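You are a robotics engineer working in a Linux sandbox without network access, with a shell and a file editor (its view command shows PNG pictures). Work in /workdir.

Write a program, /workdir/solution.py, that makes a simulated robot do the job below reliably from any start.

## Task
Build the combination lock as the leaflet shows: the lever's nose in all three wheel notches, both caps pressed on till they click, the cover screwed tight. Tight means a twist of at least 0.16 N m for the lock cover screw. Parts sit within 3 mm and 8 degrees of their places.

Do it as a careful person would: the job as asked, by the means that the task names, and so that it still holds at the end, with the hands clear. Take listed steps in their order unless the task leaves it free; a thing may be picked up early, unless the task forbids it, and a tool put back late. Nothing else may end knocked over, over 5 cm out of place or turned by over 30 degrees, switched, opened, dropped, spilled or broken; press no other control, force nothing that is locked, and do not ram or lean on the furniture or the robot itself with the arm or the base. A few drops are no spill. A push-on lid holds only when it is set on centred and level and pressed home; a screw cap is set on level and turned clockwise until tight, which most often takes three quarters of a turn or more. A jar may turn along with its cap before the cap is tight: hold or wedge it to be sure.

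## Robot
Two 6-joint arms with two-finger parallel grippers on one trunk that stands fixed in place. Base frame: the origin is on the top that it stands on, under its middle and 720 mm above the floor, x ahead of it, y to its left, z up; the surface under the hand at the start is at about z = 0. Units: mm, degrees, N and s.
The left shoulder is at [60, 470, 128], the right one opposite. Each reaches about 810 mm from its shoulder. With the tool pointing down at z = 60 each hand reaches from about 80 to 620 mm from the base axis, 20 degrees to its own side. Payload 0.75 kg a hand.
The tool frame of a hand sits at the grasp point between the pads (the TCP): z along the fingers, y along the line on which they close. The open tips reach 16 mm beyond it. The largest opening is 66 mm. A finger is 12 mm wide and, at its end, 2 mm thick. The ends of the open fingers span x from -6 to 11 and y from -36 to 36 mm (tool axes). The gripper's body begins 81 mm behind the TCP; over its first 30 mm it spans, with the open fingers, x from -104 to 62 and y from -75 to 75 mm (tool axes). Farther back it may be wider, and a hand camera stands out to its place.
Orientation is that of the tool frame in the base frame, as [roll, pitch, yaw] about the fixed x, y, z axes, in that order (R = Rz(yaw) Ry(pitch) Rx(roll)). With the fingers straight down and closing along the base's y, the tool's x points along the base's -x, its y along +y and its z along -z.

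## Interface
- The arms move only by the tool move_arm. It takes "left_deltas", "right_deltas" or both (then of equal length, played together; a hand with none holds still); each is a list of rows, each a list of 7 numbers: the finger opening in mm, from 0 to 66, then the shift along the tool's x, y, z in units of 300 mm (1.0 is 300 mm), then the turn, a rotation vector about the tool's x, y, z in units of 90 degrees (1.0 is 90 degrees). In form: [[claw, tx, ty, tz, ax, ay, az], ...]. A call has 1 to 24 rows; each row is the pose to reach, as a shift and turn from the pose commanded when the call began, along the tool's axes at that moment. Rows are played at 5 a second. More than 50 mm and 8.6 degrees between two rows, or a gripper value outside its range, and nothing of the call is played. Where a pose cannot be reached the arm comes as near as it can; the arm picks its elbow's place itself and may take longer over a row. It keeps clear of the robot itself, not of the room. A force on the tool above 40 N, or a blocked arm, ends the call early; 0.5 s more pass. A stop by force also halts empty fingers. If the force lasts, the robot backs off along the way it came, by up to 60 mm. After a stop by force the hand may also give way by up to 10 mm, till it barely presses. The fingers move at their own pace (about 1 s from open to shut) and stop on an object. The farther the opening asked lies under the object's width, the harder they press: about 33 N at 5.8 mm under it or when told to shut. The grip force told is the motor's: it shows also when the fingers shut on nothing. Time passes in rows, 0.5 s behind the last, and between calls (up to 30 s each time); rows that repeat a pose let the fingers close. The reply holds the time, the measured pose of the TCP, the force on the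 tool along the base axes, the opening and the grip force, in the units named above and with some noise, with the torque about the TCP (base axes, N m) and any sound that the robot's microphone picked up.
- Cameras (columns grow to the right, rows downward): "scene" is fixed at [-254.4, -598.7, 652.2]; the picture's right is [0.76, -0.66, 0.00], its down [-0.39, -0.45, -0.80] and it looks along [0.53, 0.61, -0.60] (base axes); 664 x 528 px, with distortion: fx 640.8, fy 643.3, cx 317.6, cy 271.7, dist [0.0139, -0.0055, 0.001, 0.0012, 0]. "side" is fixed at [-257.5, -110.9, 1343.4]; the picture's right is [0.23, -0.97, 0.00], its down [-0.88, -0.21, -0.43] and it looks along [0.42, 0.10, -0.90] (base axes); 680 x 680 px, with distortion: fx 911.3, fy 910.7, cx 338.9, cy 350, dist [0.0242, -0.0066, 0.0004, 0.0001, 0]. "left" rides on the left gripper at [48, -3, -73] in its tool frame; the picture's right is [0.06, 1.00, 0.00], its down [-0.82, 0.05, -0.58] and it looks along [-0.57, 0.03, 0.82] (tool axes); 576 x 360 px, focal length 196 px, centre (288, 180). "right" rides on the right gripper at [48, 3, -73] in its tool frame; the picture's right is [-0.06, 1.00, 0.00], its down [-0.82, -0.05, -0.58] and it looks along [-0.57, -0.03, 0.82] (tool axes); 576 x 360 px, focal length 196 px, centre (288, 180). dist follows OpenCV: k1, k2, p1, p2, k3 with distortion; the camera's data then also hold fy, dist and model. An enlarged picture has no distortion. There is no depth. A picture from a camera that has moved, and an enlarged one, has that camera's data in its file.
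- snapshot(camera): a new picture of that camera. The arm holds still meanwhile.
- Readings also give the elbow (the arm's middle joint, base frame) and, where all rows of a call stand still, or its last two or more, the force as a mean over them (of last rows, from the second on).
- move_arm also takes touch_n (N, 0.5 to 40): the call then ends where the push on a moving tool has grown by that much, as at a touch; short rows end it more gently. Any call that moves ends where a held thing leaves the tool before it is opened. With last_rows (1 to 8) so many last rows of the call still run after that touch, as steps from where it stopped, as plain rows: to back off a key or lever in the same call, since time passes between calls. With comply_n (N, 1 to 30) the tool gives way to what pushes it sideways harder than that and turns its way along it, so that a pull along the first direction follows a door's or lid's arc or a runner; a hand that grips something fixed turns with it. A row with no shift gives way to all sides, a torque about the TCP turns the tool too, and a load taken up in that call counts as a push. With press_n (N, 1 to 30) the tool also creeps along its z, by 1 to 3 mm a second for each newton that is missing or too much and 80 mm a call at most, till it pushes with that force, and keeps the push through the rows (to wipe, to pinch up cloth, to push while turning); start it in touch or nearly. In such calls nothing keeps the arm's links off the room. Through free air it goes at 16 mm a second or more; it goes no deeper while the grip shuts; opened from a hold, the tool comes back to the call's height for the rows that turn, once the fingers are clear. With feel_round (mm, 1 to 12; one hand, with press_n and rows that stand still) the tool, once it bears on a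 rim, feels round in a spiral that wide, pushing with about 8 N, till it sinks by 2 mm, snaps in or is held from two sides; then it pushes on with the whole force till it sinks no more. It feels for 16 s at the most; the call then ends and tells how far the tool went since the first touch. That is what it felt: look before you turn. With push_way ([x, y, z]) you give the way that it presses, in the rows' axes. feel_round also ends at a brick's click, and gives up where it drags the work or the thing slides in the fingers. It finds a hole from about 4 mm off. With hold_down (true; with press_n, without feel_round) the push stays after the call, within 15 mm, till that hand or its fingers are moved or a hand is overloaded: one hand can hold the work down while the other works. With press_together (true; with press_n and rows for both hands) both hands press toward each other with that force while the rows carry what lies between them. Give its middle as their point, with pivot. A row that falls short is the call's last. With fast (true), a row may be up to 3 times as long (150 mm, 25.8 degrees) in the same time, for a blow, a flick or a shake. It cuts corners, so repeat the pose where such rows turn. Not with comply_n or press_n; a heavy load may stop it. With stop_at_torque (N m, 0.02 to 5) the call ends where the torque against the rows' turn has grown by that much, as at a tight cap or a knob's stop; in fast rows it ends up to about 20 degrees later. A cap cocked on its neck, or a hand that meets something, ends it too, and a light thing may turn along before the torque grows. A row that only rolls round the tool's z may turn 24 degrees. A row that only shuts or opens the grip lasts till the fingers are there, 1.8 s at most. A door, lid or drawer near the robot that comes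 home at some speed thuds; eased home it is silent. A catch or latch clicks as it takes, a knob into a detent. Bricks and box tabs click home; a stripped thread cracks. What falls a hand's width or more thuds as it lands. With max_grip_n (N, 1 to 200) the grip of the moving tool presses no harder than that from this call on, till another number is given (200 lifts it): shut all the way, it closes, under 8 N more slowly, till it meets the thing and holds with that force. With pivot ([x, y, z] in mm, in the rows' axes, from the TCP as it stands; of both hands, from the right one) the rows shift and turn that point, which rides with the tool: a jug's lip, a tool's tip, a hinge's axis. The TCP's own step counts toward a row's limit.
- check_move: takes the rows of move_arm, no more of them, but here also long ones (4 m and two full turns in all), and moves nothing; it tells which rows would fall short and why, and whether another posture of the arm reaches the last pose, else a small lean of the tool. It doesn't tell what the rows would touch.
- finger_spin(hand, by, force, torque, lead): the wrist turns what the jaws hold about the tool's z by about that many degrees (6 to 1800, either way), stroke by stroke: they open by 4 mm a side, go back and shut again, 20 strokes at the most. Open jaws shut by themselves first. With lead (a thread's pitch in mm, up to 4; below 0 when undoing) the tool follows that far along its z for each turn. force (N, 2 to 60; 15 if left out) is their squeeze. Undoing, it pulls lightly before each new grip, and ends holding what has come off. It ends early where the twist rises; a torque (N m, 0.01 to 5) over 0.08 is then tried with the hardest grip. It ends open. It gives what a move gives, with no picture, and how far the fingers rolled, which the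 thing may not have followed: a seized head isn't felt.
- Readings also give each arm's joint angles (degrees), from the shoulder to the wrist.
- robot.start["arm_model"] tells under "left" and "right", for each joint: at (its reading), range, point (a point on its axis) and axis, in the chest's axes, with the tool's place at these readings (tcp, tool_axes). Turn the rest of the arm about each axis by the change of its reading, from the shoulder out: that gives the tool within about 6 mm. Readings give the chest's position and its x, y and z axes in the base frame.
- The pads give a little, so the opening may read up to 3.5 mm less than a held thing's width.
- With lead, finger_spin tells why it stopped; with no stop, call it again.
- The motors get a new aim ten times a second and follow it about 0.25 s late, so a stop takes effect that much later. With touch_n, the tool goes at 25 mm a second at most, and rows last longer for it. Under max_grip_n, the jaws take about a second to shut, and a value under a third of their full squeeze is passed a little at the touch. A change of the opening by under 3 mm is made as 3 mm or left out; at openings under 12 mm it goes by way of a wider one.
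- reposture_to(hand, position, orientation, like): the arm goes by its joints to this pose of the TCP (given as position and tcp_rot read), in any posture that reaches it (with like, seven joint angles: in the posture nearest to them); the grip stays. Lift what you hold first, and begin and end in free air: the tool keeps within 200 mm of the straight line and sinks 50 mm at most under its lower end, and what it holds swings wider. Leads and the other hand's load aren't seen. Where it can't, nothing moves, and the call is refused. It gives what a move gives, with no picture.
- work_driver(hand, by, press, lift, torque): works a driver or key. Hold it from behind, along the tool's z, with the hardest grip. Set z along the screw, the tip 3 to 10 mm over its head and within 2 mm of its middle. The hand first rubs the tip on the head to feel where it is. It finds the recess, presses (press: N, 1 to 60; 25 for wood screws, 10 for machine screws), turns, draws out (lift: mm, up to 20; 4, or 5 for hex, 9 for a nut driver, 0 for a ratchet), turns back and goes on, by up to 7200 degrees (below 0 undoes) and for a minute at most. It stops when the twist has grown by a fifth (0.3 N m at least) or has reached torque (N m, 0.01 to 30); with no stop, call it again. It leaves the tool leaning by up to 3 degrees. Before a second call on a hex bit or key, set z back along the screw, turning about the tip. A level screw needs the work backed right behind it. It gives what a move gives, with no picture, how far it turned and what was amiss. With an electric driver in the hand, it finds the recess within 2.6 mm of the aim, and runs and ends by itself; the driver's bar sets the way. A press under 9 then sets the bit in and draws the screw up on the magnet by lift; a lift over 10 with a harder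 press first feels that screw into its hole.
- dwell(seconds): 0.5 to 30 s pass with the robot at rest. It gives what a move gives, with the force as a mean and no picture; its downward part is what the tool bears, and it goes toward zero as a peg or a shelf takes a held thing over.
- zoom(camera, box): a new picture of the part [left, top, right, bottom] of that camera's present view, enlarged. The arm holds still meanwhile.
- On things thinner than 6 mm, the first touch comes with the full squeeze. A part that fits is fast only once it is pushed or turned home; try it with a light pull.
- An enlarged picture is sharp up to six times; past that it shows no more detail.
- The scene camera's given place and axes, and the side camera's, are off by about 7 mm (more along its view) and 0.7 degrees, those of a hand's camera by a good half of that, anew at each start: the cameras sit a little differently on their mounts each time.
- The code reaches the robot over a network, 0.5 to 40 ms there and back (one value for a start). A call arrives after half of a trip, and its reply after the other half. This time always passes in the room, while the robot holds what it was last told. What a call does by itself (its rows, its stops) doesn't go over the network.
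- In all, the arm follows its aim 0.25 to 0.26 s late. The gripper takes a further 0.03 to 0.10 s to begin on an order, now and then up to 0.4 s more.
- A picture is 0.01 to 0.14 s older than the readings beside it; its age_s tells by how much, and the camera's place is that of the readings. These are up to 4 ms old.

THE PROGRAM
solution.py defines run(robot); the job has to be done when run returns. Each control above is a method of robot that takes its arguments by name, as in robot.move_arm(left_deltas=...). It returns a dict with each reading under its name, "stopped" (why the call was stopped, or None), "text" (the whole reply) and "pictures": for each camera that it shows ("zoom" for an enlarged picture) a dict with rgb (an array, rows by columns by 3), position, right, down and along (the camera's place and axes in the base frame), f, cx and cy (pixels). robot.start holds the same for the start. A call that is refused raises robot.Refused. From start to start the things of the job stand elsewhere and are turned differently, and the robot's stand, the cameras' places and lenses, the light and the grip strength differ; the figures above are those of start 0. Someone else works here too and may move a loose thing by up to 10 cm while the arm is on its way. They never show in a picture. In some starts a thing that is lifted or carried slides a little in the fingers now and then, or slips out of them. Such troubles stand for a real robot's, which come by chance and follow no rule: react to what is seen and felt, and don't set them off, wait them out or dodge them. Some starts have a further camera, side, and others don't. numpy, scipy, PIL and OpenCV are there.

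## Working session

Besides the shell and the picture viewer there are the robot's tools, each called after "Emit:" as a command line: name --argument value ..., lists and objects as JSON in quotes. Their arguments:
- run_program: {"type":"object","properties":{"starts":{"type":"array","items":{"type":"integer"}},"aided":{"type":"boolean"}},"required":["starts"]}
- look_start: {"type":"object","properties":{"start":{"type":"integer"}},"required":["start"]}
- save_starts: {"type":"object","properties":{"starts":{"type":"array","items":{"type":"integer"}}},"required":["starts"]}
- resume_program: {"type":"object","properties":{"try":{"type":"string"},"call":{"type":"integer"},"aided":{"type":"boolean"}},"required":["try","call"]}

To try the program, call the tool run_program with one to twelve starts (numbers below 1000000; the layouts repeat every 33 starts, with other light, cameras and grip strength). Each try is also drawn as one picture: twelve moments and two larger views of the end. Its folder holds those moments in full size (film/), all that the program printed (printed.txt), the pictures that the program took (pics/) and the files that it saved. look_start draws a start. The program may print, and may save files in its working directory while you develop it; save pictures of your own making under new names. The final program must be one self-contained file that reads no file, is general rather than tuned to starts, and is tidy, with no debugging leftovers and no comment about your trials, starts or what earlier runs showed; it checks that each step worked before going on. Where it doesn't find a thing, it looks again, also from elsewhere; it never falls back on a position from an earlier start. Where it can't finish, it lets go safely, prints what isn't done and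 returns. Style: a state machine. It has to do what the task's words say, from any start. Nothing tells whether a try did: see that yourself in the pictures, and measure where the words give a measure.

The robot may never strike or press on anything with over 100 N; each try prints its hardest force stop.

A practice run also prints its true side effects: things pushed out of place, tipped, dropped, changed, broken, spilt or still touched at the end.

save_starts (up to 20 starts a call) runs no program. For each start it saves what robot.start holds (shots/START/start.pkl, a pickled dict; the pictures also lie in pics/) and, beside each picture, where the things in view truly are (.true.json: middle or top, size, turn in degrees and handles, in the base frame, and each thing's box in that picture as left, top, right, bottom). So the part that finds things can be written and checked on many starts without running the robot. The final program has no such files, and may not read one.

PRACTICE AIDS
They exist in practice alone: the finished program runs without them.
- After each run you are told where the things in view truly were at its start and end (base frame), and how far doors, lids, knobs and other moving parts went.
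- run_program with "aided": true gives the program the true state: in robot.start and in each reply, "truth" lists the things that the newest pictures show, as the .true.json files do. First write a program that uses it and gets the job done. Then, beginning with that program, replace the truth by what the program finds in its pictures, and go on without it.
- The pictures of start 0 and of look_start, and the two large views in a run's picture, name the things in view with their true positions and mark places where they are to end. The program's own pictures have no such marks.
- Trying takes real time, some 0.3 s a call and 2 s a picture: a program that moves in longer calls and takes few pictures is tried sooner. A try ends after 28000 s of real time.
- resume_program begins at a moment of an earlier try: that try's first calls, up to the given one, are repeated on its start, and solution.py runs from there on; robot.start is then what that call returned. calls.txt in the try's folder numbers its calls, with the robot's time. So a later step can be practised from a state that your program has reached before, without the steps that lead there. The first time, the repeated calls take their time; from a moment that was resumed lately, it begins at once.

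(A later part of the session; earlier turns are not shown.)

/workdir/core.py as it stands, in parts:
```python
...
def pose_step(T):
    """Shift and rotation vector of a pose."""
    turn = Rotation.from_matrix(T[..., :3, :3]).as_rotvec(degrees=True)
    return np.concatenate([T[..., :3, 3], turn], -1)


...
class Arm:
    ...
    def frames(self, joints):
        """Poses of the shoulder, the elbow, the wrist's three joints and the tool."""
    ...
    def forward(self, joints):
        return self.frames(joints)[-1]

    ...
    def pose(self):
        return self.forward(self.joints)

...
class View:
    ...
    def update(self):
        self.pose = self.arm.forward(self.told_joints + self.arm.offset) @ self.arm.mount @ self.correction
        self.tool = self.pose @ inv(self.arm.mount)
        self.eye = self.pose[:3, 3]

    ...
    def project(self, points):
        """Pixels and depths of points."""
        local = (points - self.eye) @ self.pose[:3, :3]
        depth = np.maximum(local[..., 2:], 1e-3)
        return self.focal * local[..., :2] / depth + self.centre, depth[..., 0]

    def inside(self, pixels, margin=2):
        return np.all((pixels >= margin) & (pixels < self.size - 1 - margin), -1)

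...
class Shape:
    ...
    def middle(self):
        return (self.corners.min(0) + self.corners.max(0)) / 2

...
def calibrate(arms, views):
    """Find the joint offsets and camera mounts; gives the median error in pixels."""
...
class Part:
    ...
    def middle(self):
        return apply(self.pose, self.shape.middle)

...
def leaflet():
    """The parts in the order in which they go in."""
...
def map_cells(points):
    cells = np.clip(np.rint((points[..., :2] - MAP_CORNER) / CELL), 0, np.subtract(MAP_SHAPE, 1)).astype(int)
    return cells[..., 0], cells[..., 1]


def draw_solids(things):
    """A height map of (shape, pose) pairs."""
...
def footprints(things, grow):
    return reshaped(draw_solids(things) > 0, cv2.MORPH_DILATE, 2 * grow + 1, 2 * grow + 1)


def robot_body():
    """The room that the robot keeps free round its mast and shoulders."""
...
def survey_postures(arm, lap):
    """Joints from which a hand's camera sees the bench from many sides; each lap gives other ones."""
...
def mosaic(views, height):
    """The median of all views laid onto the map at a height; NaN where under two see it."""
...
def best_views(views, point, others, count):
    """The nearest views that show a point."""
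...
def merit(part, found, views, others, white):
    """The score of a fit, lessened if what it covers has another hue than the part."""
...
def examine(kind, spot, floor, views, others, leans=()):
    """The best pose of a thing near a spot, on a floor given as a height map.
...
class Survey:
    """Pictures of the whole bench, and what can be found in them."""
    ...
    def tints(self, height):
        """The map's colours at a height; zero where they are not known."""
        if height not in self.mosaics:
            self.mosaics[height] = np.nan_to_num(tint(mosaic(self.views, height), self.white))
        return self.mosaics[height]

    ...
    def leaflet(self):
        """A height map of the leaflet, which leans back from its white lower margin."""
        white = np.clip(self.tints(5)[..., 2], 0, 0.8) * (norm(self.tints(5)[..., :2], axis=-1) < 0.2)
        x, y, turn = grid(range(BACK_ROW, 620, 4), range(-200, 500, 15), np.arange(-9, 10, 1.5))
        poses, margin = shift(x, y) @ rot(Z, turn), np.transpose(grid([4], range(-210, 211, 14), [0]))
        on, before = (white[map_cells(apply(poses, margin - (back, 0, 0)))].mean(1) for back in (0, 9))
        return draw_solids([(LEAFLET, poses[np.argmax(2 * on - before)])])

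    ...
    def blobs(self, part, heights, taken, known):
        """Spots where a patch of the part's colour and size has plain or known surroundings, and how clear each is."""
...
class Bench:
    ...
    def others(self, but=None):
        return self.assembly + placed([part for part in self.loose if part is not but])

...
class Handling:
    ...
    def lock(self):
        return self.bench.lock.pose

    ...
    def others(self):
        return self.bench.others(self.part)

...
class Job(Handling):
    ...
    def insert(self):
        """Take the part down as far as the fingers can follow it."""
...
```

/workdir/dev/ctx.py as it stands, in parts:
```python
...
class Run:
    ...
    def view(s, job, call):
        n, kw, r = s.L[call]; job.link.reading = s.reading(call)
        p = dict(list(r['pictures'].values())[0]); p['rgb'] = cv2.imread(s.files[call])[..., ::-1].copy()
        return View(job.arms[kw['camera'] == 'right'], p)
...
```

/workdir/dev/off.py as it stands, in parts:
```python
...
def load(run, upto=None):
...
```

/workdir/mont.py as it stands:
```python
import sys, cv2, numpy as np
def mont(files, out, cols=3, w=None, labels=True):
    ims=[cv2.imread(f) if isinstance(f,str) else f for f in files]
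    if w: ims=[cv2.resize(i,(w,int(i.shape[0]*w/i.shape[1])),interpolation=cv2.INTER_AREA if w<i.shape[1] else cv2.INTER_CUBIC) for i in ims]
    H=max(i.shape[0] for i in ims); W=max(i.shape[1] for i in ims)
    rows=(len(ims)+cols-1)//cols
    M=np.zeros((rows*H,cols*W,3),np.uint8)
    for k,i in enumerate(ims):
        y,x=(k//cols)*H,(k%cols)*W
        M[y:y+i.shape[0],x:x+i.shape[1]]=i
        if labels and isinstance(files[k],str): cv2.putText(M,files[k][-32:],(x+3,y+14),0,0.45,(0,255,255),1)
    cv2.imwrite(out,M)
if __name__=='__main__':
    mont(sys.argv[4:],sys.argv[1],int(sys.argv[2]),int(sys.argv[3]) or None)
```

View /workdir/runs/031_start28/film.png

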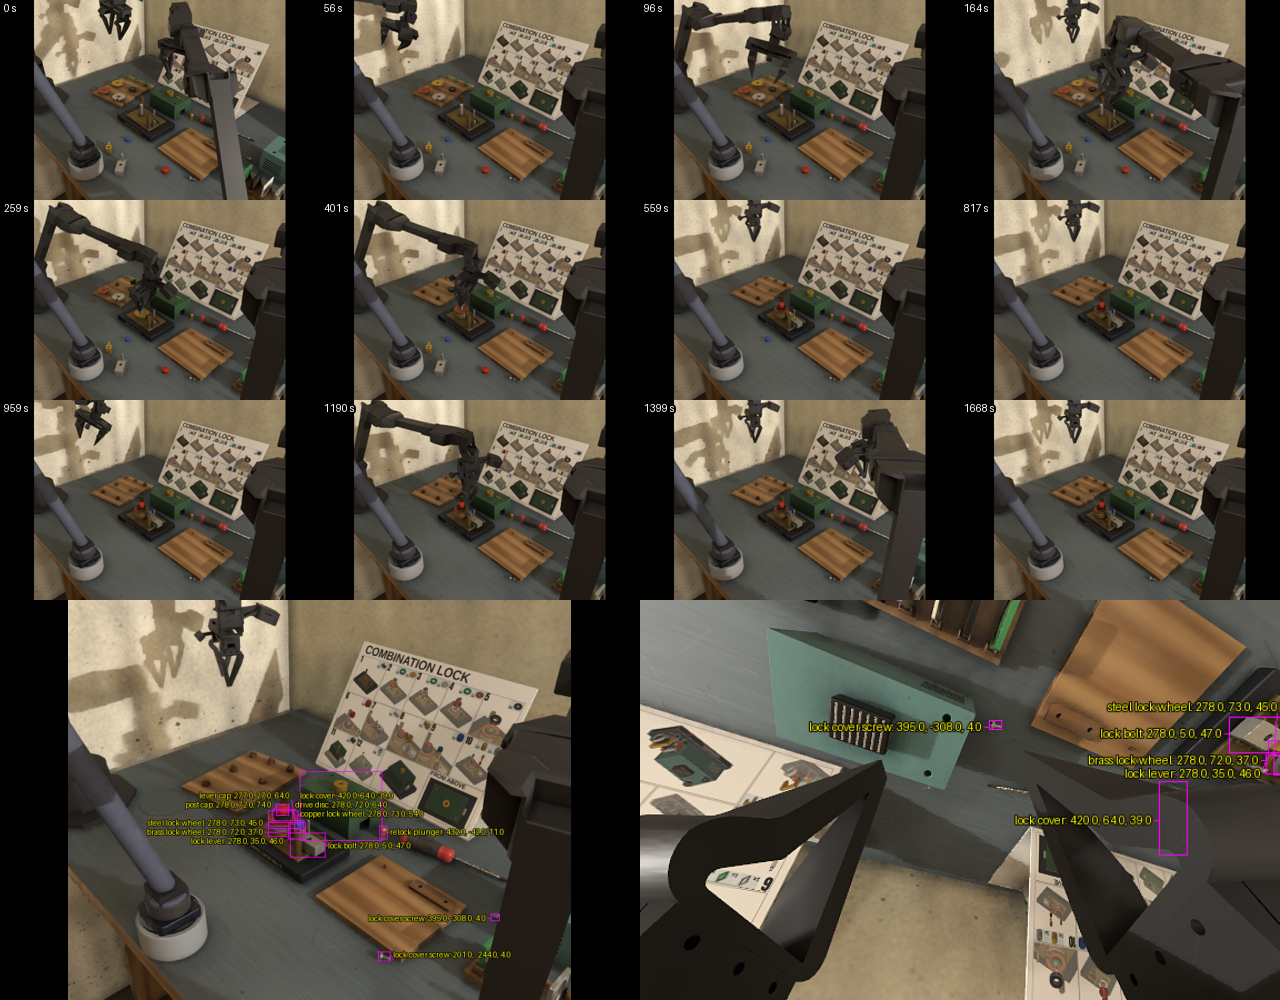

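```bash
cd /workdir && cat > /tmp/d2.py <<'EOF'
import sys; sys.path.insert(0,'/workdir')
from dev.ctx import *
R = Run('031_start28')
job = R.job(530)
for i in range(530,548):
    n,kw,r = R.L[i]
    if 'left_position' in r: print(i, n, r['left_position'], r['left_joint angles'], r['left_elbow'], r['left_wrist_force'])
print(R.L[543][2]['text'])
arm = job.arms[0]
for lap in (0,1,2,3):
    print(lap)
    for j in survey_postures(arm, lap): print('  ', j.round(), arm.frames(j)[0][:3,3].round(), arm.frames(j)[1][:3,3].round(), arm.forward(j)[:3,3].round())
    if lap==1: break
EOF
./py -W ignore /tmp/d2.py; sed -n 1,40p dev/det.py | cut -c1-220
```

```text
530 move_arm [378.9, 367.0, 231.9] [16.4, -5.6, 0.0, 95.8, 2.5, 88.4, -4.4] [88.9, 461.9, 432.1] [1.3, 0.0, -0.5]
531 reposture_to [378.8, 367.0, 231.9] [16.4, -5.6, 0.0, 95.8, 2.5, 88.4, -4.4] [88.9, 461.9, 432.1] [1.1, 0.1, 0.3]
532 move_arm [184.3, 35.8, 226.0] [65.1, 34.5, 0.0, 44.1, 24.0, 120.0, 62.3] [152.0, 271.1, 341.0] [-7.0, 12.4, -6.0]
534 move_arm [255.1, 160.9, 232.4] [52.3, -11.8, 0.0, 105.0, 10.8, 67.2, -64.2] [58.1, 472.1, 433.9] [3.2, -6.6, 2.7]
536 move_arm [386.2, 59.7, 235.6] [56.6, 31.1, 0.0, 44.7, -13.5, 96.5, -122.4] [173.1, 297.9, 354.0] [-7.8, 13.6, -7.2]
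538 move_arm [474.4, 261.7, 238.4] [22.1, 21.9, 0.0, 58.4, 10.7, 99.7, -91.9] [215.1, 406.8, 383.9] [12.1, -4.6, 3.4]
540 move_arm [253.8, 342.0, 223.5] [8.1, -34.8, 0.0, 127.6, 30.5, 78.2, 30.2] [-60.9, 487.1, 408.0] [4.6, -1.7, 3.2]
541 move_arm [245.6, 343.7, 217.0] [7.2, -37.2, 0.0, 130.6, 31.6, 77.2, 35.2] [-72.9, 486.9, 403.0] [3.8, 0.0, 3.0]
543 move_arm [202.6, 277.2, 229.2] [35.9, -26.7, 0.0, 118.2, 21.4, 85.6, 69.1] [-5.9, 518.2, 423.0] [3.8, -4.0, 3.0]
544 move_arm [202.4, 277.1, 229.2] [35.9, -26.8, 0.0, 118.3, 21.5, 85.6, 69.0] [-5.9, 518.2, 423.0] [3.2, -4.0, 3.9]
545 reposture_to [202.3, 277.1, 229.2] [35.9, -26.8, 0.0, 118.3, 21.5, 85.6, 69.0] [-5.9, 518.2, 423.0] [-0.9, 0.0, -0.6]
546 move_arm [383.4, 363.9, 230.7] [16.5, -4.3, 0.0, 94.5, 2.8, 88.9, -4.3] [96.1, 458.9, 432.3] [-7.4, 1.3, -4.8]
547 move_arm [383.5, 363.9, 230.9] [16.5, -4.2, 0.0, 94.5, 2.8, 88.9, -4.3] [96.1, 458.9, 432.3] [-6.4, 0.7, -4.2]
t: 905.9
left_position: [202.6, 277.2, 229.2]
left_tcp_rot: [-169.5, -18.9, -147.5]
left_wrist_force: [3.8, -4.0, 3.0]
left_torque: [0.13, 0.08, 0.05]
left_grip_width: 65.8
left_grip_force: 0.0
left_joint angles: [35.9, -26.7, 0.0, 118.2, 21.4, 85.6, 69.1]
left_elbow: [-5.9, 518.2, 423.0]
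right_position: [375.4, -373.7, 230.2]
right_tcp_rot: [178.0, -0.8, -159.5]
right_wrist_force: [1.1, 0.5, -0.2]
right_torque: [-0.05, 0.01, 0.0]
right_grip_width: 65.5
right_grip_force: 0.0
right_joint angles: [15.8, -5.0, 0.0, 95.4, 2.0, 90.6, -4.8]
right_elbow: [92.1, -461.0, 432.0]
left joints allow a turn about the tool's z of: [240.0, -100.0]
the left upper arm leant on something, up to 23 N
chest position: [0.0, -0.1, 128.2]
chest axes: [[1.0, 0.0, 0.0], [0.0, 1.0, 0.0], [0.0, 0.0, 1.0]]
stops so far: 1
stopped in row 6 (left hand): the arm was blocked; the commanded pose is now the measured one
0
   [ 68.  28.  53.  17. 115.  -4.] [132. 289. 365.] [245.  15. 412.] [176.  48. 228.]
   [ 62. -10. 103.   1.  70. 106.] [ 59. 464. 434.] [198. 198. 423.] [227. 143. 233.]
   [ 54.  28.  50. -10.  94. 126.] [172. 313. 367.] [346.  78. 432.] [390.  75. 238.]
   [15. 16. 69. 18. 95. 77.] [194. 431. 401.] [482. 351. 427.] [465. 294. 236.]
   [ 84. -13. 109. -25.  89. -49.] [ 56. 476. 434.] [ 90. 180. 404.] [174. 204. 224.]
   [  65.    1.   91.    9.  105. -129.] [ 84. 411. 428.] [209. 138. 419.] [159. 177. 229.]
   [ 13. -26. 120.  10. 109. -78.] [-17. 486. 424.] [274. 417. 403.] [193. 404. 221.]
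   [ 65.  -0. 101. -21. 106.   7.] [ 82. 414. 429.] [205. 147. 373.] [233. 255. 208.]
   [ 30.  23.  60. -15. 108. 102.] [208. 382. 382.] [465. 232. 419.] [456. 295. 230.]
   [ 18.  -2.  98. -24.  84. 168.] [105. 453. 431.] [390. 362. 403.] [420. 439. 221.]
   [ 21. -13. 109. -18. 101.  52.] [ 49. 472. 434.] [328. 366. 405.] [298. 443. 223.]
   [ 23. -20. 123. -12. 111. -55.] [ 13. 487. 430.] [284. 374. 365.] [197. 453. 202.]
   [ 23. -19. 120. -14. 109. -86.] [ 19. 485. 431.] [291. 371. 379.] [221. 451. 209.]
   [ 12.  19.  74. -20. 113. -99.] [209. 435. 394.] [501. 371. 379.] [431. 451. 209.]
   [ 17. -10. 109. -29.  72. -33.] [ 64. 466. 434.] [347. 379. 389.] [410. 455. 216.]
   [ 21.   5.  82.  -8.  86. 111.] [139. 437. 422.] [418. 328. 436.] [449. 347. 240.]
   [ 16.  22.  64.   2. 117. 124.] [217. 422. 387.] [504. 339. 412.] [430. 353. 226.]
   [ 84. -10. 109.  -7. 110.  56.] [ 58. 464. 434.] [ 87. 169. 389.] [103. 266. 216.]
   [ 76.  -6.  95.  -2. 102. -60.] [ 64. 440. 433.] [137. 149. 437.] [137. 188. 241.]
   [  16.  -24.  118.   20.   72. -136.] [ -6. 486. 427.] [282. 404. 405.] [312. 327. 223.]
   [ 58.  36.  49. -35. 106. -99.] [176. 276. 336.] [332.  21. 360.] [407. 115. 200.]
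   [ 43.  38.  31.  -2. 104.  13.] [227. 309. 329.] [430. 118. 439.] [454. 104. 241.]
   [ 58. -15. 113.  -3.  56. 101.] [ 47. 485. 434.] [206. 234. 395.] [263. 163. 217.]
   [ 68.  30.  48.  13. 116. 119.] [134. 283. 360.] [245.  12. 424.] [190.  40. 234.]
1
   [ 66.  35.  44.  21. 121.  59.] [150. 266. 340.] [271.  -2. 398.] [187.  37. 221.]
   [ 53. -12. 105.   9.  68. -68.] [ 56. 471. 434.] [238. 233. 416.] [255. 167. 229.]
   [  57.   32.   43.  -16.   98. -126.] [172. 291. 351.] [329.  47. 427.] [387.  61. 236.]
   [ 23.  23.  57.   8. 102. -96.] [215. 403. 384.] [488. 290. 439.] [474. 266. 241.]
   [ 86. -10. 107. -25.  91.  14.] [ 58. 461. 434.] [ 81. 165. 398.] [166. 198. 220.]
   [ 71. -15. 104.   8.  97. 102.] [ 50. 488. 434.] [148. 205. 440.] [118. 215. 243.]
   [ 29. -18. 115.  10. 109. 107.] [ 25. 486. 432.] [286. 342. 398.] [196. 355. 220.]
   [ 58.  -4. 101. -17. 104.  45.] [ 76. 438. 432.] [232. 184. 398.] [245. 274. 220.]
   [ 26.  24.  57. -14. 110. -68.] [217. 390. 379.] [483. 259. 427.] [469. 317. 236.]
   [  28.  -18.  121.  -36.   71. -128.] [ 27. 485. 432.] [284. 346. 365.] [363. 433. 202.]
   [ 30.  -5. 107. -24. 102. -92.] [ 85. 452. 433.] [339. 305. 371.] [311. 413. 206.]
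   [ 20. -18. 122. -12. 111. -42.] [ 25. 480. 432.] [299. 382. 360.] [205. 457. 200.]
   [ 23. -17. 119. -13. 110.  24.] [ 28. 481. 432.] [300. 367. 373.] [220. 445. 208.]
   [ 17.  -1.  96. -19. 100.  48.] [112. 452. 429.] [398. 366. 405.] [368. 443. 223.]
   [ 14.  11.  81. -24.  91. -44.] [169. 440. 413.] [459. 366. 408.] [472. 448. 226.]
   [ 48.  -6. 111. -39.  74. -76.] [ 77. 446. 433.] [271. 231. 357.] [372. 299. 199.]
   [  29.   22.   65.  -10.  116. -125.] [203. 386. 386.] [464. 239. 403.] [412. 303. 221.]
   [ 12. -21. 115.   9. 107. -94.] [  5. 479. 429.] [298. 419. 410.] [225. 405. 225.]
   [ 76.  17.  73.  -1. 117.  16.] [ 93. 330. 399.] [166.  39. 400.] [149. 128. 222.]
   [  9.  21.  73.  28. 106. 104.] [217. 444. 390.] [513. 400. 373.] [435. 320. 208.]
   [ 26.   6.  82.   4.  79. 130.] [140. 428. 421.] [409. 295. 432.] [445. 262. 239.]
   [ 55.  30.  50. -16.  92.  39.] [173. 305. 361.] [342.  65. 419.] [405.  74. 230.]
   [ 42.   0.  92.  13.  74. -64.] [102. 428. 429.] [325. 228. 419.] [334. 165. 230.]
   [  73.   18.   64.    6.  104. -136.] [102. 326. 396.] [190.  42. 439.] [166.  56. 241.]
"""offline detection test"""
from dev.off import *
import core
runs=RUNS[int(sys.argv[1])::2] if sys.argv[1] in '01' else sys.argv[1:]
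for run in runs:
    arms,views,truth=survey_of(run); R=pickle.load(open(f'/tmp/ref_{run}.pkl','rb')); t0=time.time()
    S=Survey(views); B=Bench(); logs={}; line=[]
    core.note=lambda *a: logs.__setitem__(a[1],list(S.log))
    B.take_stock(S); B.pegs_=B.pegs; things=[B.lock,B.board,B.tray,B.driver]+B.parts
    for p in things:
        T=p.pose
        if T is None: line.append(f'{p.name}:NONE'); continue
        refs=[v for k,v in R.items() if k.rstrip(' 123')==p.name.rstrip(' 123')]; e=''
        if refs:
            r=min(refs,key=lambda v:norm(apply(v[0],p.shape.middle)-p.middle)); d=norm(apply(r[0],p.shape.middle)-p.middle)
            a=angle_between(r[0][:3,2],p.pose[:3,2]) if p.kind.round else angle_between(r[0][:3,0],p.pose[:3,0])
            if p.kind is cover: a=abs(wrap(heading(T[:3,0])-r[4]['yaw']))
            if p.kind.round and r[4]['tilt'] in (0,180): a=abs(angle_between(T[:3,2],UP)-r[4]['tilt']); d=d*(d>3.5)
            if p.kind in (spring,spacer): a=min(a,180-a)
            if d>4 or a>6: e=f' !!d{d:.0f}a{a:.0f}t{angle_between(p.pose[:3,2],UP):.0f}'
        log=logs[p.name]; k=[i for i,l in enumerate(log) if l[3] is T][0]
        same=[q.middle for q in things if q.pose is not None and (q.kind is p.kind or p.kind is spring and q.kind is screw)]
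        others=[l for l in log if min(norm(l[0]-m[:2]) for m in same)>14]
        rival=max([l[2] for l in others],default=0); sc=log[k][2]
        if k>5 or e or rival>.75*sc: line.append(f'{p.name[:3]}{p.name[-1]}#{k}/{len(log)} s{sc*100:.0f}'+(f'>{rival*100:.0f}' if others else '')+e)
    pickle.dump(({p.name:p.pose for p in things},B.obstacles,None),open(f'/tmp/det_{run}.pkl','wb'))
    lz=fit(BASE,B.lock.pose,best_views(views,B.lock.middle,[],10),(2,2,5,1,1,1),3,others=B.others()[1:])
    print(run[4:],'%.0fs'%(time.time()-t0),'lock z %.1f free %.1f tilt %.2f s %.2f'%(B.lock.pose[2,3],lz.pose[2,3],angle_between(lz.pose[:3,2],UP),lz.score),' | '.join(line),flush=True)
```

```bash
cd /workdir && grep -n "def survey_of" -A22 dev/off.py | cut -c1-240; grep -n "^RUNS" dev/off.py | cut -c1-600; ls /tmp/ref_* /tmp/det_* 2>/dev/null | wc -l; ls /tmp/*.pkl | head -80 | tr '\n' ' '; nproc
```

```text
109:def survey_of(run):
110-    L, arms, views, truth = calibrated(run)
111-    return arms, [v for v in views[:72] if v.kind == 'zoom'], truth
108:RUNS = [f'026_start{s}' for s in (2, 4, 5, 6, 10, 12, 14, 15, 16, 17, 18, 21)] + [f'008_start{s}' for s in STARTS if s != 16]
46
/tmp/TF.pkl /tmp/col_008_start0.pkl /tmp/col_008_start1.pkl /tmp/col_008_start11.pkl /tmp/col_008_start13.pkl /tmp/col_008_start19.pkl /tmp/col_008_start20.pkl /tmp/col_008_start22.pkl /tmp/col_008_start3.pkl /tmp/col_008_start7.pkl /tmp/col_008_start8.pkl /tmp/col_008_start9.pkl /tmp/col_026_start10.pkl /tmp/col_026_start12.pkl /tmp/col_026_start14.pkl /tmp/col_026_start15.pkl /tmp/col_026_start16.pkl /tmp/col_026_start17.pkl /tmp/col_026_start18.pkl /tmp/col_026_start2.pkl /tmp/col_026_start21.pkl /tmp/col_026_start4.pkl /tmp/col_026_start5.pkl /tmp/col_026_start6.pkl /tmp/col_027_start0.pkl /tmp/col_027_start2.pkl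 /tmp/det_008_start0.pkl /tmp/det_008_start1.pkl /tmp/det_008_start11.pkl /tmp/det_008_start13.pkl /tmp/det_008_start19.pkl /tmp/det_008_start20.pkl /tmp/det_008_start22.pkl /tmp/det_008_start3.pkl /tmp/det_008_start7.pkl /tmp/det_008_start8.pkl /tmp/det_008_start9.pkl /tmp/det_026_start10.pkl /tmp/det_026_start12.pkl /tmp/det_026_start14.pkl /tmp/det_026_start15.pkl /tmp/det_026_start16.pkl /tmp/det_026_start17.pkl /tmp/det_026_start18.pkl /tmp/det_026_start2.pkl /tmp/det_026_start21.pkl /tmp/det_026_start4.pkl /tmp/det_026_start5.pkl /tmp/det_026_start6.pkl /tmp/fix_008_start20.pkl /tmp/fix_008_start9.pkl /tmp/fix_026_start16.pkl /tmp/fix_026_start2.pkl /tmp/fix_026_start21.pkl /tmp/fix_026_start5.pkl /tmp/free_1.pkl /tmp/free_16.pkl /tmp/free_19.pkl /tmp/free_20.pkl /tmp/free_22.pkl /tmp/free_3.pkl /tmp/free_8.pkl /tmp/free_9.pkl /tmp/held.pkl /tmp/info_1.pkl /tmp/info_16.pkl /tmp/info_19.pkl /tmp/info_20.pkl /tmp/info_22.pkl /tmp/info_3.pkl /tmp/info_8.pkl /tmp/info_9.pkl /tmp/ref_008_start0.pkl /tmp/ref_008_start1.pkl /tmp/ref_008_start11.pkl /tmp/ref_008_start13.pkl /tmp/ref_008_start19.pkl /tmp/ref_008_start20.pkl /tmp/ref_008_start22.pkl /tmp/ref_008_start3.pkl 2
```

```bash
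cd /workdir && cat >> dev/ctx.py <<'EOF'
def survey_views(R, k=0):
    """calibrated views of the k-th survey of a run (cached)"""
    ends = [n for n, l in R.notes if l.startswith('CAL')]; begins = [n for n, l in R.notes if l.startswith('== survey')]
    end = ends[k]; begin = max(b for b in begins if b < end)
    job = R.job(min(s for s in R.states if s >= end)) if any(s >= end for s in R.states) else R.job(end)
    path = f'/tmp/sv_{os.path.basename(R.d)}_{k}.pkl'; calls = [i for i in range(begin, end + 1) if R.L[i][0] == 'zoom']
    if k and R.L[begin][0] == 'zoom': calls = calls[1:]
    if os.path.exists(path):
        arms, cors = pickle.load(open(path, 'rb'))
        for a, d in zip(job.arms, arms): a.offset, a.mount, a.stand = d
        views = [R.view(job, i) for i in calls]
        for v, c in zip(views, cors): v.correction = c; v.update()
    else:
        for a in job.arms: a.mount = a.told_mount
        views = [R.view(job, i) for i in calls]; calibrate(job.arms, views)
        pickle.dump(([(a.offset, a.mount, a.stand) for a in job.arms], [v.correction for v in views]), open(path, 'wb'))
    return job, views
EOF
cat > /tmp/d3.py <<'EOF'
import sys; sys.path.insert(0,'/workdir')
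from dev.ctx import *
R = Run('031_start28')
job, views = survey_views(R)
S = Survey(views); B = job.bench
m = np.nan_to_num(mosaic(views, 15)).astype('uint8')[..., ::-1]
m5 = np.nan_to_num(mosaic(views, 5)).astype('uint8')[..., ::-1]
ob = B.obstacles
o = m5.copy(); o[ob>0] = (0.5*o[ob>0] + (0,0,120)).astype('uint8'); o[S.leaflet>0, 0] = 200
(a,b),(c,d) = map_cells(np.array([[330,-80],[580,300]]))
im = np.vstack([x[a:b,c:d][::-1,::-1] for x in (m5,m,o)])
cv2.imwrite('/tmp/o.png', cv2.resize(np.clip(im*1.6,0,255).astype('uint8'),None,fx=3,fy=3))
p = np.array([456,156,8.])
vs = best_views(views,p,B.others(),12); print(len(vs), len([v for v in views if v.inside(v.project(p)[0],6)]))
tiles=[]
for v in vs[:8]:
    px=v.project(p)[0]; tiles.append(cv2.resize(cv2.getRectSubPix(v.rgb[...,::-1].copy(),(100,100),tuple(px)),None,fx=3,fy=3))
cv2.imwrite('/tmp/o2.png', np.hstack(tiles[:6]))
f = examine(spring, p[:2], draw_solids(B.floors), views, B.others(B.parts[11])); print(f.score, pose_step(f.pose), merit(B.parts[11], f, views, B.others(B.parts[11]), S.white))
print(ob[map_cells(p)], S.leaflet[map_cells(p)], B.lock.pose[:3,3])
EOF
./py -W ignore /tmp/d3.py
```

```text
0 9Traceback (most recent call last):
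  File "/tmp/d3.py", line 18, in <module>
    cv2.imwrite('/tmp/o2.png', np.hstack(tiles[:6]))
                               ~~~~~~~~~^^^^^^^^^^^
    return _nx.concatenate(arrs, 1, dtype=dtype, casting=casting)
           ~~~~~~~~~~~~~~~^^^^^^^^^^^^^^^^^^^^^^^^^^^^^^^^^^^^^^^
ValueError: need at least one array to concatenate
```

View /tmp/o.png

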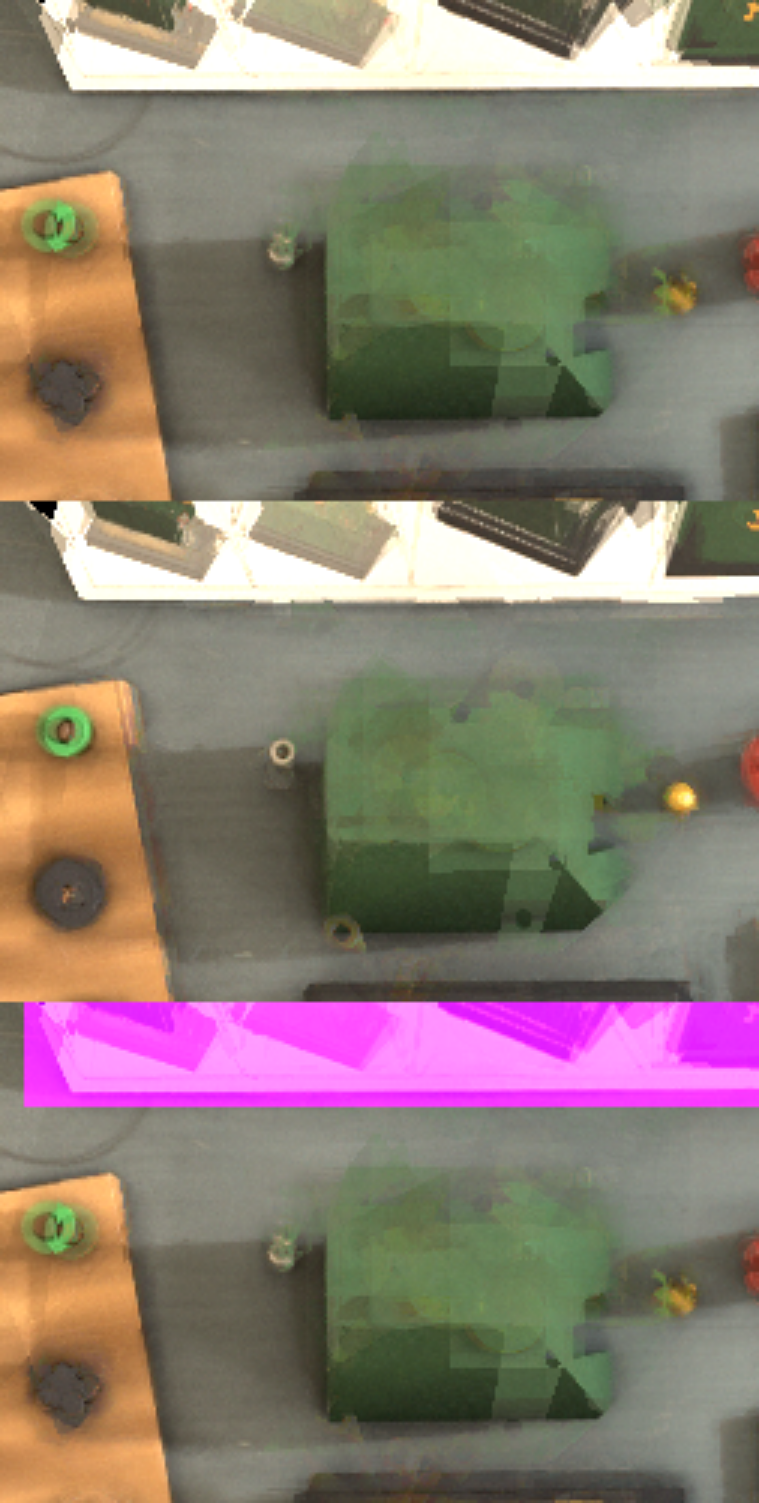

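View /tmp/o2.png

```text
The path /tmp/o2.png does not exist. Please provide a valid path.
```

```bash
cd /workdir && grep -E "^\[95\] FOUND (screw [12]|plunger|lever cap)" runs/031_start28/notes.txt | cut -c1-420; cat > /tmp/d3.py <<'EOF'
import sys; sys.path.insert(0,'/workdir')
from dev.ctx import *
R = Run('031_start28')
job, views = survey_views(R)
S = Survey(views); B = job.bench
p = np.array([456,156,8.])
for q in B.loose:
    if q.pose is not None: print(q.name, q.middle.round())
sp = B.parts[11]
for q in B.parts[-2:]+[sp]: q.pose=None
others=B.others()
vs = best_views(views,p,others,12); print(len(vs))
f = examine(spring, p[:2], draw_solids(B.floors), views, others); print(f.score, pose_step(f.pose), merit(sp, f, views, others, S.white))
taken = footprints([robot_body(), *others], 3) + B.obstacles > 0
known = footprints(others + B.floors, 10) > 0
print([(s.round().tolist(), round(float(c),2)) for s,c in S.blobs(sp,(5,15,24),taken,known)])
i,j = map_cells(p)
for h in (5,15): print(S.tints(h)[i-6:i+7, j, :].round(2).tolist())
EOF
./py -W ignore /tmp/d3.py
```

```text
[95] FOUND lever cap [(169, 18, 0.79, 0.55)] [169.08  19.29   0.9    0.01  -0.     0.  ]
[95] FOUND plunger [(431, -41, 0.74, 0.63)] [430.89 -40.63   0.06  -0.01   0.    -0.  ]
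[95] FOUND screw 1 [(396, -310, 0.18, 0.38), (527, -358, 0.15, 0.0), (283, -259, 0.14, 0.0), (377, -179, 0.13, 0.06), (332, -269, 0.13, 0.0), (524, -352, 0.12, 0.0), (212, -87, 0.12, 0.02), (349, -187, 0.12, 0.09), (454, 159, 0.11, 0.43)] [ 454.04  157.75    4.82    0.   -179.97    0.  ]
[95] FOUND screw 2 [(396, -310, 0.18, 0.38), (527, -358, 0.15, 0.0), (283, -259, 0.14, 0.0), (377, -179, 0.13, 0.06), (332, -269, 0.13, 0.0), (524, -352, 0.12, 0.0), (212, -87, 0.12, 0.02), (349, -187, 0.12, 0.09), (374, -93, 0.1, 0.01), (323, -87, 0.1, 0.05)] [ 396.43 -309.55    4.86   57.7    59.58  -73.85]
screwdriver [ 465. -173.   12.]
brass wheel [368. 352.  20.]
spacer 1 [464. 264.  20.]
steel wheel [299. 249.  20.]
spacer 2 [454. 321.  20.]
copper wheel [284. 338.  20.]
spacer 3 [444. 379.  20.]
drive disc [383. 264.  21.]
post cap [ 165. -170.    7.]
bolt [ 77. -68.  19.]
lever [94. 20. 12.]
lever cap [169.  19.   7.]
spring [ 202. -245.    5.]
plunger [431. -41.  11.]
cover [419.  66.  40.]
screw 1 [454. 158.   9.]
screw 2 [ 396. -306.    4.]
6
0.7107210824123036 [454.11 157.97  -0.08  -0.    -0.01  -0.  ] 0.7107210824123036
[([-50.0, 371.0], 0.35), ([199.0, -242.0], 0.25), ([-127.0, 549.0], 0.17), ([396.0, -310.0], 0.15), ([686.0, 455.0], 0.15), ([528.0, -359.0], 0.14), ([332.0, -269.0], 0.13), ([-140.0, 534.0], 0.13), ([351.0, -190.0], 0.13), ([-125.0, 544.0], 0.12), ([282.0, -259.0], 0.12), ([-148.0, 557.0], 0.11), ([377.0, -180.0], 0.11), ([-74.0, 158.0], 0.1), ([212.0, -88.0], 0.1), ([453.0, 160.0], 0.1), ([224.0, -269.0], 0.1), ([-62.0, 26.0], 0.09), ([374.0, -93.0], 0.09), ([350.0, -189.0], 0.09), ([-110.0, 536.0], 0.09), ([12.0, -112.0], 0.09), ([323.0, -87.0], 0.08), ([228.0, -86.0], 0.08), ([353.0, 262.0], 0.08), ([362.0, 314.0], 0.08), ([262.0, -325.0], 0.08), ([215.0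, -217.0], 0.08), ([280.0, -216.0], 0.07), ([280.0, -87.0], 0.07), ([-97.0, 176.0], 0.07), ([-64.0, 22.0], 0.07), ([318.0, 424.0], 0.07), ([358.0, -236.0], 0.07), ([-40.0, 163.0], 0.07), ([328.0, -340.0], 0.07), ([69.0, 30.0], 0.07), ([275.0, 285.0], 0.07), ([215.0, -179.0], 0.06), ([423.0, 313.0], 0.06), ([370.0, -167.0], 0.06), ([285.0, 207.0], 0.06), ([286.0, -237.0], 0.06), ([338.0, -125.0], 0.06), ([242.0, -146.0], 0.06), ([335.0, -102.0], 0.06), ([356.0, -183.0], 0.06), ([372.0, -236.0], 0.06), ([296.0, -92.0], 0.06), ([234.0, -234.0], 0.06), ([279.0, 286.0], 0.06), ([343.0, 174.0], 0.06), ([337.0, -301.0], 0.06), ([78.0, -15.0], 0.05), ([-66.0, 22.0], 0.05), ([326.0, 294.0], 0.05), ([469.0, 365.0], 0.05), ([294.0, -104.0], 0.05), ([25.0, 165.0], 0.05), ([252.0, -187.0], 0.05), ([324.0, 329.0], 0.05), ([231.0, -137.0], 0.05), ([214.0, -103.0], 0.05), ([0.0, -108.0], 0.05), ([-98.0, 534.0], 0.05), ([354.0, -26.0], 0.05), ([478.0, 227.0], 0.05), ([377.0, -141.0], 0.04), ([82.0, -215.0], 0.04), ([478.0, -267.0], 0.04), ([350.0, 93.0], 0.04), ([373.0, -232.0], 0.04), ([-63.0, 66.0], 0.04), ([354.0, 209.0], 0.04), ([375.0, -253.0], 0.04), ([-74.0, 440.0], 0.04), ([-92.0, 3.0], 0.04), ([-91.0, 169.0], 0.04), ([358.0, 38.0], 0.04), ([62.0, -14.0], 0.04), ([240.0, -402.0], 0.04), ([-29.0, 107.0], 0.04), ([-56.0, 164.0], 0.04), ([291.0, -67.0], 0.04), ([276.0, -160.0], 0.04), ([426.0, 290.0], 0.04)]
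[[-0.1899999976158142, -0.25999999046325684, -0.18000000715255737], [-0.03999999910593033, -0.12999999523162842, -0.009999999776482582], [0.05000000074505806, -0.10000000149011612, 0.09000000357627869], [0.05000000074505806, -0.10999999940395355, 0.03999999910593033], [-0.14000000059604645, -0.25999999046325684, -0.10999999940395355], [0.07000000029802322, -0.14000000059604645, -0.4000000059604645], [-0.07999999821186066, -0.20000000298023224, -0.1899999976158142], [-0.09000000357627869, -0.25999999046325684, -0.10999999940395355], [0.09000000357627869, -0.14000000059604645, 0.18000000715255737], [0.03999999910593033, -0.1899999976158142, -0.07000000029802322], [-0.09000000357627869, -0.14000000059604645, -0.2199999988079071], [-0.029999999329447746, -0.07000000029802322, -0.28999999165534973], [-0.10999999940395355, -0.12999999523162842, -0.20000000298023224]]
[[0.07999999821186066, -0.12999999523162842, -0.33000001311302185], [0.009999999776482582, -0.20000000298023224, -0.05999999865889549], [0.10000000149011612, -0.1599999964237213, 0.25999999046325684], [-0.10000000149011612, -0.1599999964237213, -0.1599999964237213], [0.17000000178813934, -0.2800000011920929, -0.6200000047683716], [0.15000000596046448, -0.25, -0.7400000095367432], [0.1899999976158142, -0.23000000417232513, -0.6399999856948853], [-0.03999999910593033, -0.25, -0.05000000074505806], [0.09000000357627869, -0.10999999940395355, 0.18000000715255737], [0.019999999552965164, -0.11999999731779099, -0.03999999910593033], [-0.07000000029802322, -0.05999999865889549, -0.1599999964237213], [-0.029999999329447746, -0.05000000074505806, -0.15000000596046448], [-0.03999999910593033, -0.03999999910593033, -0.10999999940395355]]
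```

```bash
cd /workdir && sed -n '/== plan bolt/,/== plan spring/p' runs/031_start28/notes.txt | grep -vE "RSS|  fit |== (peck|enter)" | cut -c1-200 | awk '/  land/{l=$0; next} {if(l){print l; l=""}; print}' | head -150
```

```text
[278] == plan bolt call 278 t 484.5 real 899 cpu 96
[278] PLAN bolt right 5.1 final tilts [10, 10] [ 84.  14. 113.  10.  46. 126.] [61. 41. 61.  9. 83. 60.] pt [ 1.24 -0.2  25.6 ]
[278] == approach bolt call 278 t 484.5 real 899 cpu 96
[280]   land [-1.06  0.69 -0.6 ] [ 0.13  0.09  0.02  0.11 -0.24  0.24]
[281] AT bolt 0.66 294
[281] == grasp bolt call 281 t 490.5 real 905 cpu 96
[282]   land [-0.43 -0.68  0.46] [-0.06 -0.14  0.13  0.3   0.07 -0.69]
[283]   grip 56.6 32.7 miss [0.5  0.   0.26]
[284] == align bolt call 284 t 496.9 real 911 cpu 96
[286]   land [-1.01 -0.44 -0.4 ] [ 0.15 -0.11  0.27 -0.19 -0.07 -0.03]
[288]   HELD [ 0.31 -0.24  0.42 -0.09  0.33  0.65] [0.67, 0.61, 0.5]
[289]   land [-0.12  0.01  0.07] [ 0.04 -0.05  0.07 -0.08 -0.07  0.07]
[290]   push 6.2 0 [-0.06  0.42  0.67] [-0.2, 2.1, 1.0] 56.6
[290] == insert bolt call 290 t 507.0 real 925 cpu 97
[291]   push 0.0 0 [-0.09  0.92  1.15] [2.5, 5.5, 6.2] 56.6
[293] == inspect bolt call 293 t 511.0 real 930 cpu 97
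[295] SEATED bolt [-0.71  0.24  2.16 -0.18  0.63  0.07] [0.71, 0.71, 0.69]
[295] TURN [-0.18  0.63  0.07] height 2.2 True
[295] BOLT [-0.73  0.61  0.01 -0.    0.   -0.44]
[295] == choose bolt call 295 t 511.0 real 932 cpu 98
[295] == plan lever call 295 t 511.0 real 932 cpu 98
[295] PLAN lever left 6.0 final tilts [20, 20] [ 79.  21. 105.  23.  43. 114.] [ 59.  21.  98.  15.  44. 140.] pt [-0.95  0.   21.02]
[296] == approach lever call 296 t 515.8 real 936 cpu 98
[298]   land [ 0.99 -0.2   0.93] [-0.02 -0.16  0.04 -0.25 -0.16  0.25]
[299] AT lever 0.6 225
[299] == grasp lever call 299 t 522.0 real 941 cpu 98
[301]   land [-0.83  0.61  0.73] [ 0.01 -0.19  0.18  0.26  0.02 -0.06]
[302]   grip 17.4 32.8 miss [ 0.24 -0.    0.58]
[303] == align lever call 303 t 530.5 real 950 cpu 98
[305]   land [-0.65 -0.28  0.34] [ 0.1  -0.12  0.15 -0.01 -0.2  -0.12]
[307]   HELD [ 0.5  -0.11  0.04 -0.07 -1.28  1.38] [0.64, 0.58, 0.53]
[311]   land [ 0.12  0.07 -0.43] [-0.03  0.15 -0.18 -0.01  0.27  0.34]
[312]   push 25.5 0 [-0.15  0.27 -0.6 ] [1.4, -1.6, 1.9] 17.4
[312] == insert lever call 312 t 545.9 real 972 cpu 99
[313]   push 16.9 0 [-0.1  -0.11  1.01] [0.3, -0.9, 2.2] 17.4
[314]   push 8.9 0 [-0.59 -0.49  0.52] [1.0, -0.9, 2.7] 17.4
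[315]   push 0.0 0 [-0.45 -0.57  0.85] [1.2, -0.4, 4.9] 17.4
[317] == inspect lever call 317 t 552.5 real 984 cpu 99
[319] SEATED lever [-0.33  0.32  6.71 -0.39 -2.43  0.37] [0.55, 0.65, 0.67]
[319] TURN [-0.39 -2.43  0.37] height 7.1 True
[319] == plan lever call 319 t 552.5 real 986 cpu 100
[319] PLAN lever right 4.9 final tilts [2, 0] [ 66.  40.  60.   0.  77. -25.] [ 67.  43.  56.  -0.  81. -24.] pt [ 3.5  0.  21.8]
[320] == approach lever call 320 t 558.8 real 991 cpu 100
[322]   land [-1.99 -0.37 -0.07] [ 0.1  -0.57  1.05  0.22 -0.75 -0.09]
[323] AT lever 0.66 179
[323] == grasp lever call 323 t 564.4 real 997 cpu 100
[326]   land [ 0.19 -0.29 -0.57] [-0.03 -0.05  0.2   0.01 -0.19 -0.03]
[327]   grip 17.4 33.1 miss [-0.24  0.   -0.78]
[328] == align lever call 328 t 576.0 real 1009 cpu 100
[330]   land [-1.09 -0.75 -2.04] [ 0.14 -0.28  0.9  -0.19 -0.6   0.13]
[332]   HELD [-0.43  0.13  2.75 -0.03  1.49 -0.17] [0.61, 0.67, 0.63]
[333]   land [-0.17  0.31  0.54] [-0.05  0.01 -0.11  0.22  0.06 -0.25]
[334]   push 25.5 0 [0.32 0.83 7.56] [2.3, 5.8, 11.5] 17.4
[337]   HELD [-0.47  0.13  2.79 -0.01  1.64 -0.05] [0.61, 0.67, 0.62]
[337]   PECK [-0.01  1.3 ]
[339]   land [0.46 0.15 0.67] [-0.13 -0.11  0.07  0.24 -0.15 -0.17]
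[340]   push 25.5 0 [ 1.06 -0.13  7.2 ] [-2.9, -5.8, 7.5] 17.4
[343]   HELD [-0.46  0.12  2.81  0.01  1.79  0.07] [0.61, 0.66, 0.62]
[343]   PECK [ 0.01 -1.3 ]
[347]   land [ 0.29 -1.08 -1.25] [-0.04 -0.15  0.51 -0.1  -0.31  0.12]
[348]   push 25.5 0 [0.85 0.54 6.55] [-1.1, -0.8, 4.9] 17.4
[351]   HELD [-0.42  0.13  2.74  0.01  1.72  0.03] [0.61, 0.66, 0.62]
[351]   PECK [1.3  0.01]
[353]   land [-0.09  0.69  0.3 ] [ 0.05  0.27 -0.55 -0.02  0.4   0.04]
[354]   push 25.5 0 [-0.1   0.91  7.52] [1.9, 5.7, 11.4] 17.4
[357]   HELD [-0.46  0.13  2.79 -0.01  1.66 -0.05] [0.61, 0.67, 0.62]
[357]   PECK [-1.3  -0.01]
[361]   land [-1.19  0.65  2.99] [ 0.17 -0.23 -0.16 -0.08  0.18  0.15]
[362]   push 25.5 0 [-0.92  1.07  7.7 ] [1.7, 5.9, 11.2] 17.4
[365]   HELD [-0.47  0.12  2.79 -0.01  1.65 -0.03] [0.6, 0.67, 0.62]
[365]   PECK [0. 0.]
[367]   land [-0.18  0.61 -0.26] [-0.06 -0.12  0.27  0.28 -0.43 -0.22]
[368]   push 25.5 0 [-0.19  0.53  7.76] [3.3, 6.6, 12.8] 17.4
[371]   HELD [-0.46  0.12  2.79  0.    1.69  0.  ] [0.6, 0.66, 0.62]
[371]   PECK [-0.02  2.6 ]
[375]   land [-0.93 -0.15 -0.04] [-0.   -0.08  0.15  0.23 -0.01 -0.1 ]
[376]   push 25.5 0 [0.55 0.99 7.51] [3.4, 5.0, 12.6] 17.4
[379]   HELD [-0.43  0.13  2.81  0.01  1.44 -0.07] [0.61, 0.67, 0.61]
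[379]   PECK [ 0.02 -2.6 ]
[383]   land [-1.32 -1.15 -3.17] [ 0.16 -0.2   0.97 -0.23 -0.62  0.18]
[384]   push 25.5 0 [-0.76  0.38  3.65] [-0.6, 1.0, 2.2] 17.4
[387]   HELD [-0.47  0.12  2.83 -0.01  1.43 -0.16] [0.62, 0.67, 0.62]
[387]   PECK [1.79 1.51]
[391]   land [-1.37  1.55  0.6 ] [ 0.1   0.04 -0.19  0.26 -0.05 -0.24]
[392]   push 25.5 0 [-0.88  1.48  7.73] [2.3, 4.9, 13.7] 17.4
[395]   HELD [-0.49  0.12  2.92  0.02  1.43 -0.03] [0.59, 0.66, 0.6]
[395]   PECK [-1.78 -1.52]
[399]   land [-0.07  0.49  1.18] [ 0.06 -0.13  0.02 -0.09 -0.12  0.04]
[400]   push 25.5 0 [0.61 0.04 2.49] [-1.3, -0.3, 3.4] 17.4
[400] == insert lever call 400 t 671.0 real 1201 cpu 107
[401]   push 20.0 0 [ 0.49 -0.23  1.81] [0.9, 0.7, 2.9] 17.4
[402]   push 12.0 0 [ 0.55 -0.29  2.  ] [0.7, 0.4, 2.1] 17.4
[403]   push 4.0 0 [ 0.3  -0.15  1.79] [0.0, 0.9, 2.7] 17.4
[404]   push 0.0 0 [ 0.68 -0.13  2.26] [-0.4, 0.3, 2.1] 17.4
[406] == inspect lever call 406 t 678.5 real 1210 cpu 107
[408] SEATED lever [ 0.15  1.42  0.92 -1.31 -0.53 -4.89] [0.51, 0.48, 0.37]
[408] TURN [-1.31 -0.53 -4.89] height 1.0 True
[408] == plan lever call 408 t 678.5 real 1212 cpu 108
[408] PLAN lever right 5.8 final tilts [1, 0] [ 67.  42.  58.  -1.  79. -18.] [ 67.  43.  56.  -0.  81. -24.] pt [ 3.5  0.  21.8]
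[408] == approach lever call 408 t 678.5 real 1212 cpu 108
[410]   land [-1.14  0.63 -0.03] [ 0.08 -0.18  0.34  0.14 -0.38  0.1 ]
[411] AT lever 0.61 183
[411] == grasp lever call 411 t 683.1 real 1216 cpu 108
[413]   land [-1.01 -0.53 -0.14] [ 0.09 -0.15  0.31 -0.05 -0.09 -0.1 ]
[414]   grip 17.6 33.1 miss [-1.91  0.   -0.48]
[415] == align lever call 415 t 691.5 real 1225 cpu 108
[417]   land [-1.64 -0.87 -2.17] [ 0.16 -0.01  0.44 -0.11 -0.06  0.01]
[419]   HELD [ 1.45  0.01 -0.3  -0.1   0.63 -0.01] [0.66, 0.55, 0.48]
[422]   land [-0.24 -0.58  0.61] [ 0.08 -0.46  0.71 -0.22 -0.54 -0.01]
[423]   push 25.5 0 [0.12 0.14 2.18] [-0.7, -1.1, 2.4] 17.6
[423] == insert lever call 423 t 702.6 real 1241 cpu 109
[424]   push 19.7 0 [0.19 0.86 3.09] [-0.9, 1.1, 2.2] 17.6
[425]   push 19.7 4 [ 0.17  0.68 -1.31] [0.0, 0.8, 2.7] 17.6
[426]   push 11.7 0 [0.15 0.61 2.7 ] [-0.1, 1.3, 1.9] 17.6
[427]   push 3.7 0 [0.32 0.74 2.57] [0.0, -0.5, 3.2] 17.6
[428]   push 0.0 0 [0.5  0.47 2.24] [1.1, 3.0, 4.2] 17.6
[430] == inspect lever call 430 t 711.1 real 1253 cpu 109
[432] SEATED lever [-0.09  1.14  1.82 -1.3  -0.28 -0.8 ] [0.63, 0.63, 0.37]
[432] TURN [-1.3  -0.28 -0.8 ] height 1.9 True
[432] == choose lever call 432 t 711.1 real 1256 cpu 110
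[432] == plan lever cap call 432 t 711.1 real 1256 cpu 110
[432] PLAN lever cap left 4.0 final tilts [5, 5] [76. 33. 83.  1. 69.  1.] [63. 35. 68.  1. 82.  4.] pt [ 2.93  0.   17.78]
[433] == approach lever cap call 433 t 716.3 real 1260 cpu 110
[435]   land [-0.57 -0.68  0.98] [ 0.03 -0.04 -0.13  0.14  0.06  0.18]
[436] AT lever cap 0.49 171
[436]   hollow 0.39 flipped 0.49 1.0
[436] == grasp lever cap call 436 t 722.2 real 1264 cpu 111
[437]   land [0.35 0.61 0.31] [ 0.06 -0.24  0.36 -0.29 -0.31  0.05]
[438]   grip 14.8 33.5 miss [-0.64 -0.   -0.25]
[439] == align lever cap call 439 t 727.5 real 1269 cpu 111
[441]   land [-0.81  0.2   1.56] [ 0.08 -0.42  0.41 -0.01 -0.29  0.04]
[443]   HELD [ 0.9  -0.13  0.19  0.04  0.    0.09] [0.51, 0.46, 0.33]
[447]   land [ 0.01 -0.65  1.53] [ 0.13 -0.06 -0.21 -0.25  0.11 -0.1 ]
[448]   push 2.8 0 [-0.71 -1.3   6.06] [2.2, -5.5, 12.5] 14.8
[451]   HELD [ 0.88 -0.11  0.13  0.02  0.32  0.04] [0.5, 0.45, 0.38]
[451]   PECK [ 0.66 -1.12]
[452]   land [-0.47  0.1  -0.08] [ 0.09  0.2  -0.31 -0.12  0.44  0.14]
[453]   push 2.8 0 [ 0.4  -1.89  6.05] [2.8, -5.8, 12.3] 14.8
[456]   HELD [ 0.84 -0.08  0.05  0.01  1.05  0.01] [0.5, 0.44, 0.39]
[456]   PECK [-0.66  1.12]
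[457]   land [ 0.55 -0.3   0.16] [-0.03 -0.01 -0.03 -0.04 -0.11 -0.14]
[458]   push 2.8 0 [-0.47 -0.55  4.6 ] [1.5, -4.7, 11.3] 14.8
[461]   HELD [ 0.81 -0.12  0.14  0.02  0.84  0.03] [0.5, 0.46, 0.4]
[461]   PECK [-1.12 -0.66]
[462]   land [ 0.02 -0.46 -0.44] [ 0.02 -0.03  0.13 -0.01 -0.29  0.28]
[463]   push 2.8 0 [-0.49 -1.24  5.91] [1.5, -5.8, 11.8] 14.8
[466]   HELD [ 0.78 -0.12  0.14  0.    1.02  0.01] [0.48, 0.44, 0.38]
[466]   PECK [1.12 0.66]
[470]   land [ 0.43 -0.11  1.02] [ 0.01 -0.02 -0.16 -0.13  0.13 -0.05]
[471]   push 2.8 0 [ 0.42 -0.58  6.1 ] [2.8, -5.3, 12.2] 14.8
```

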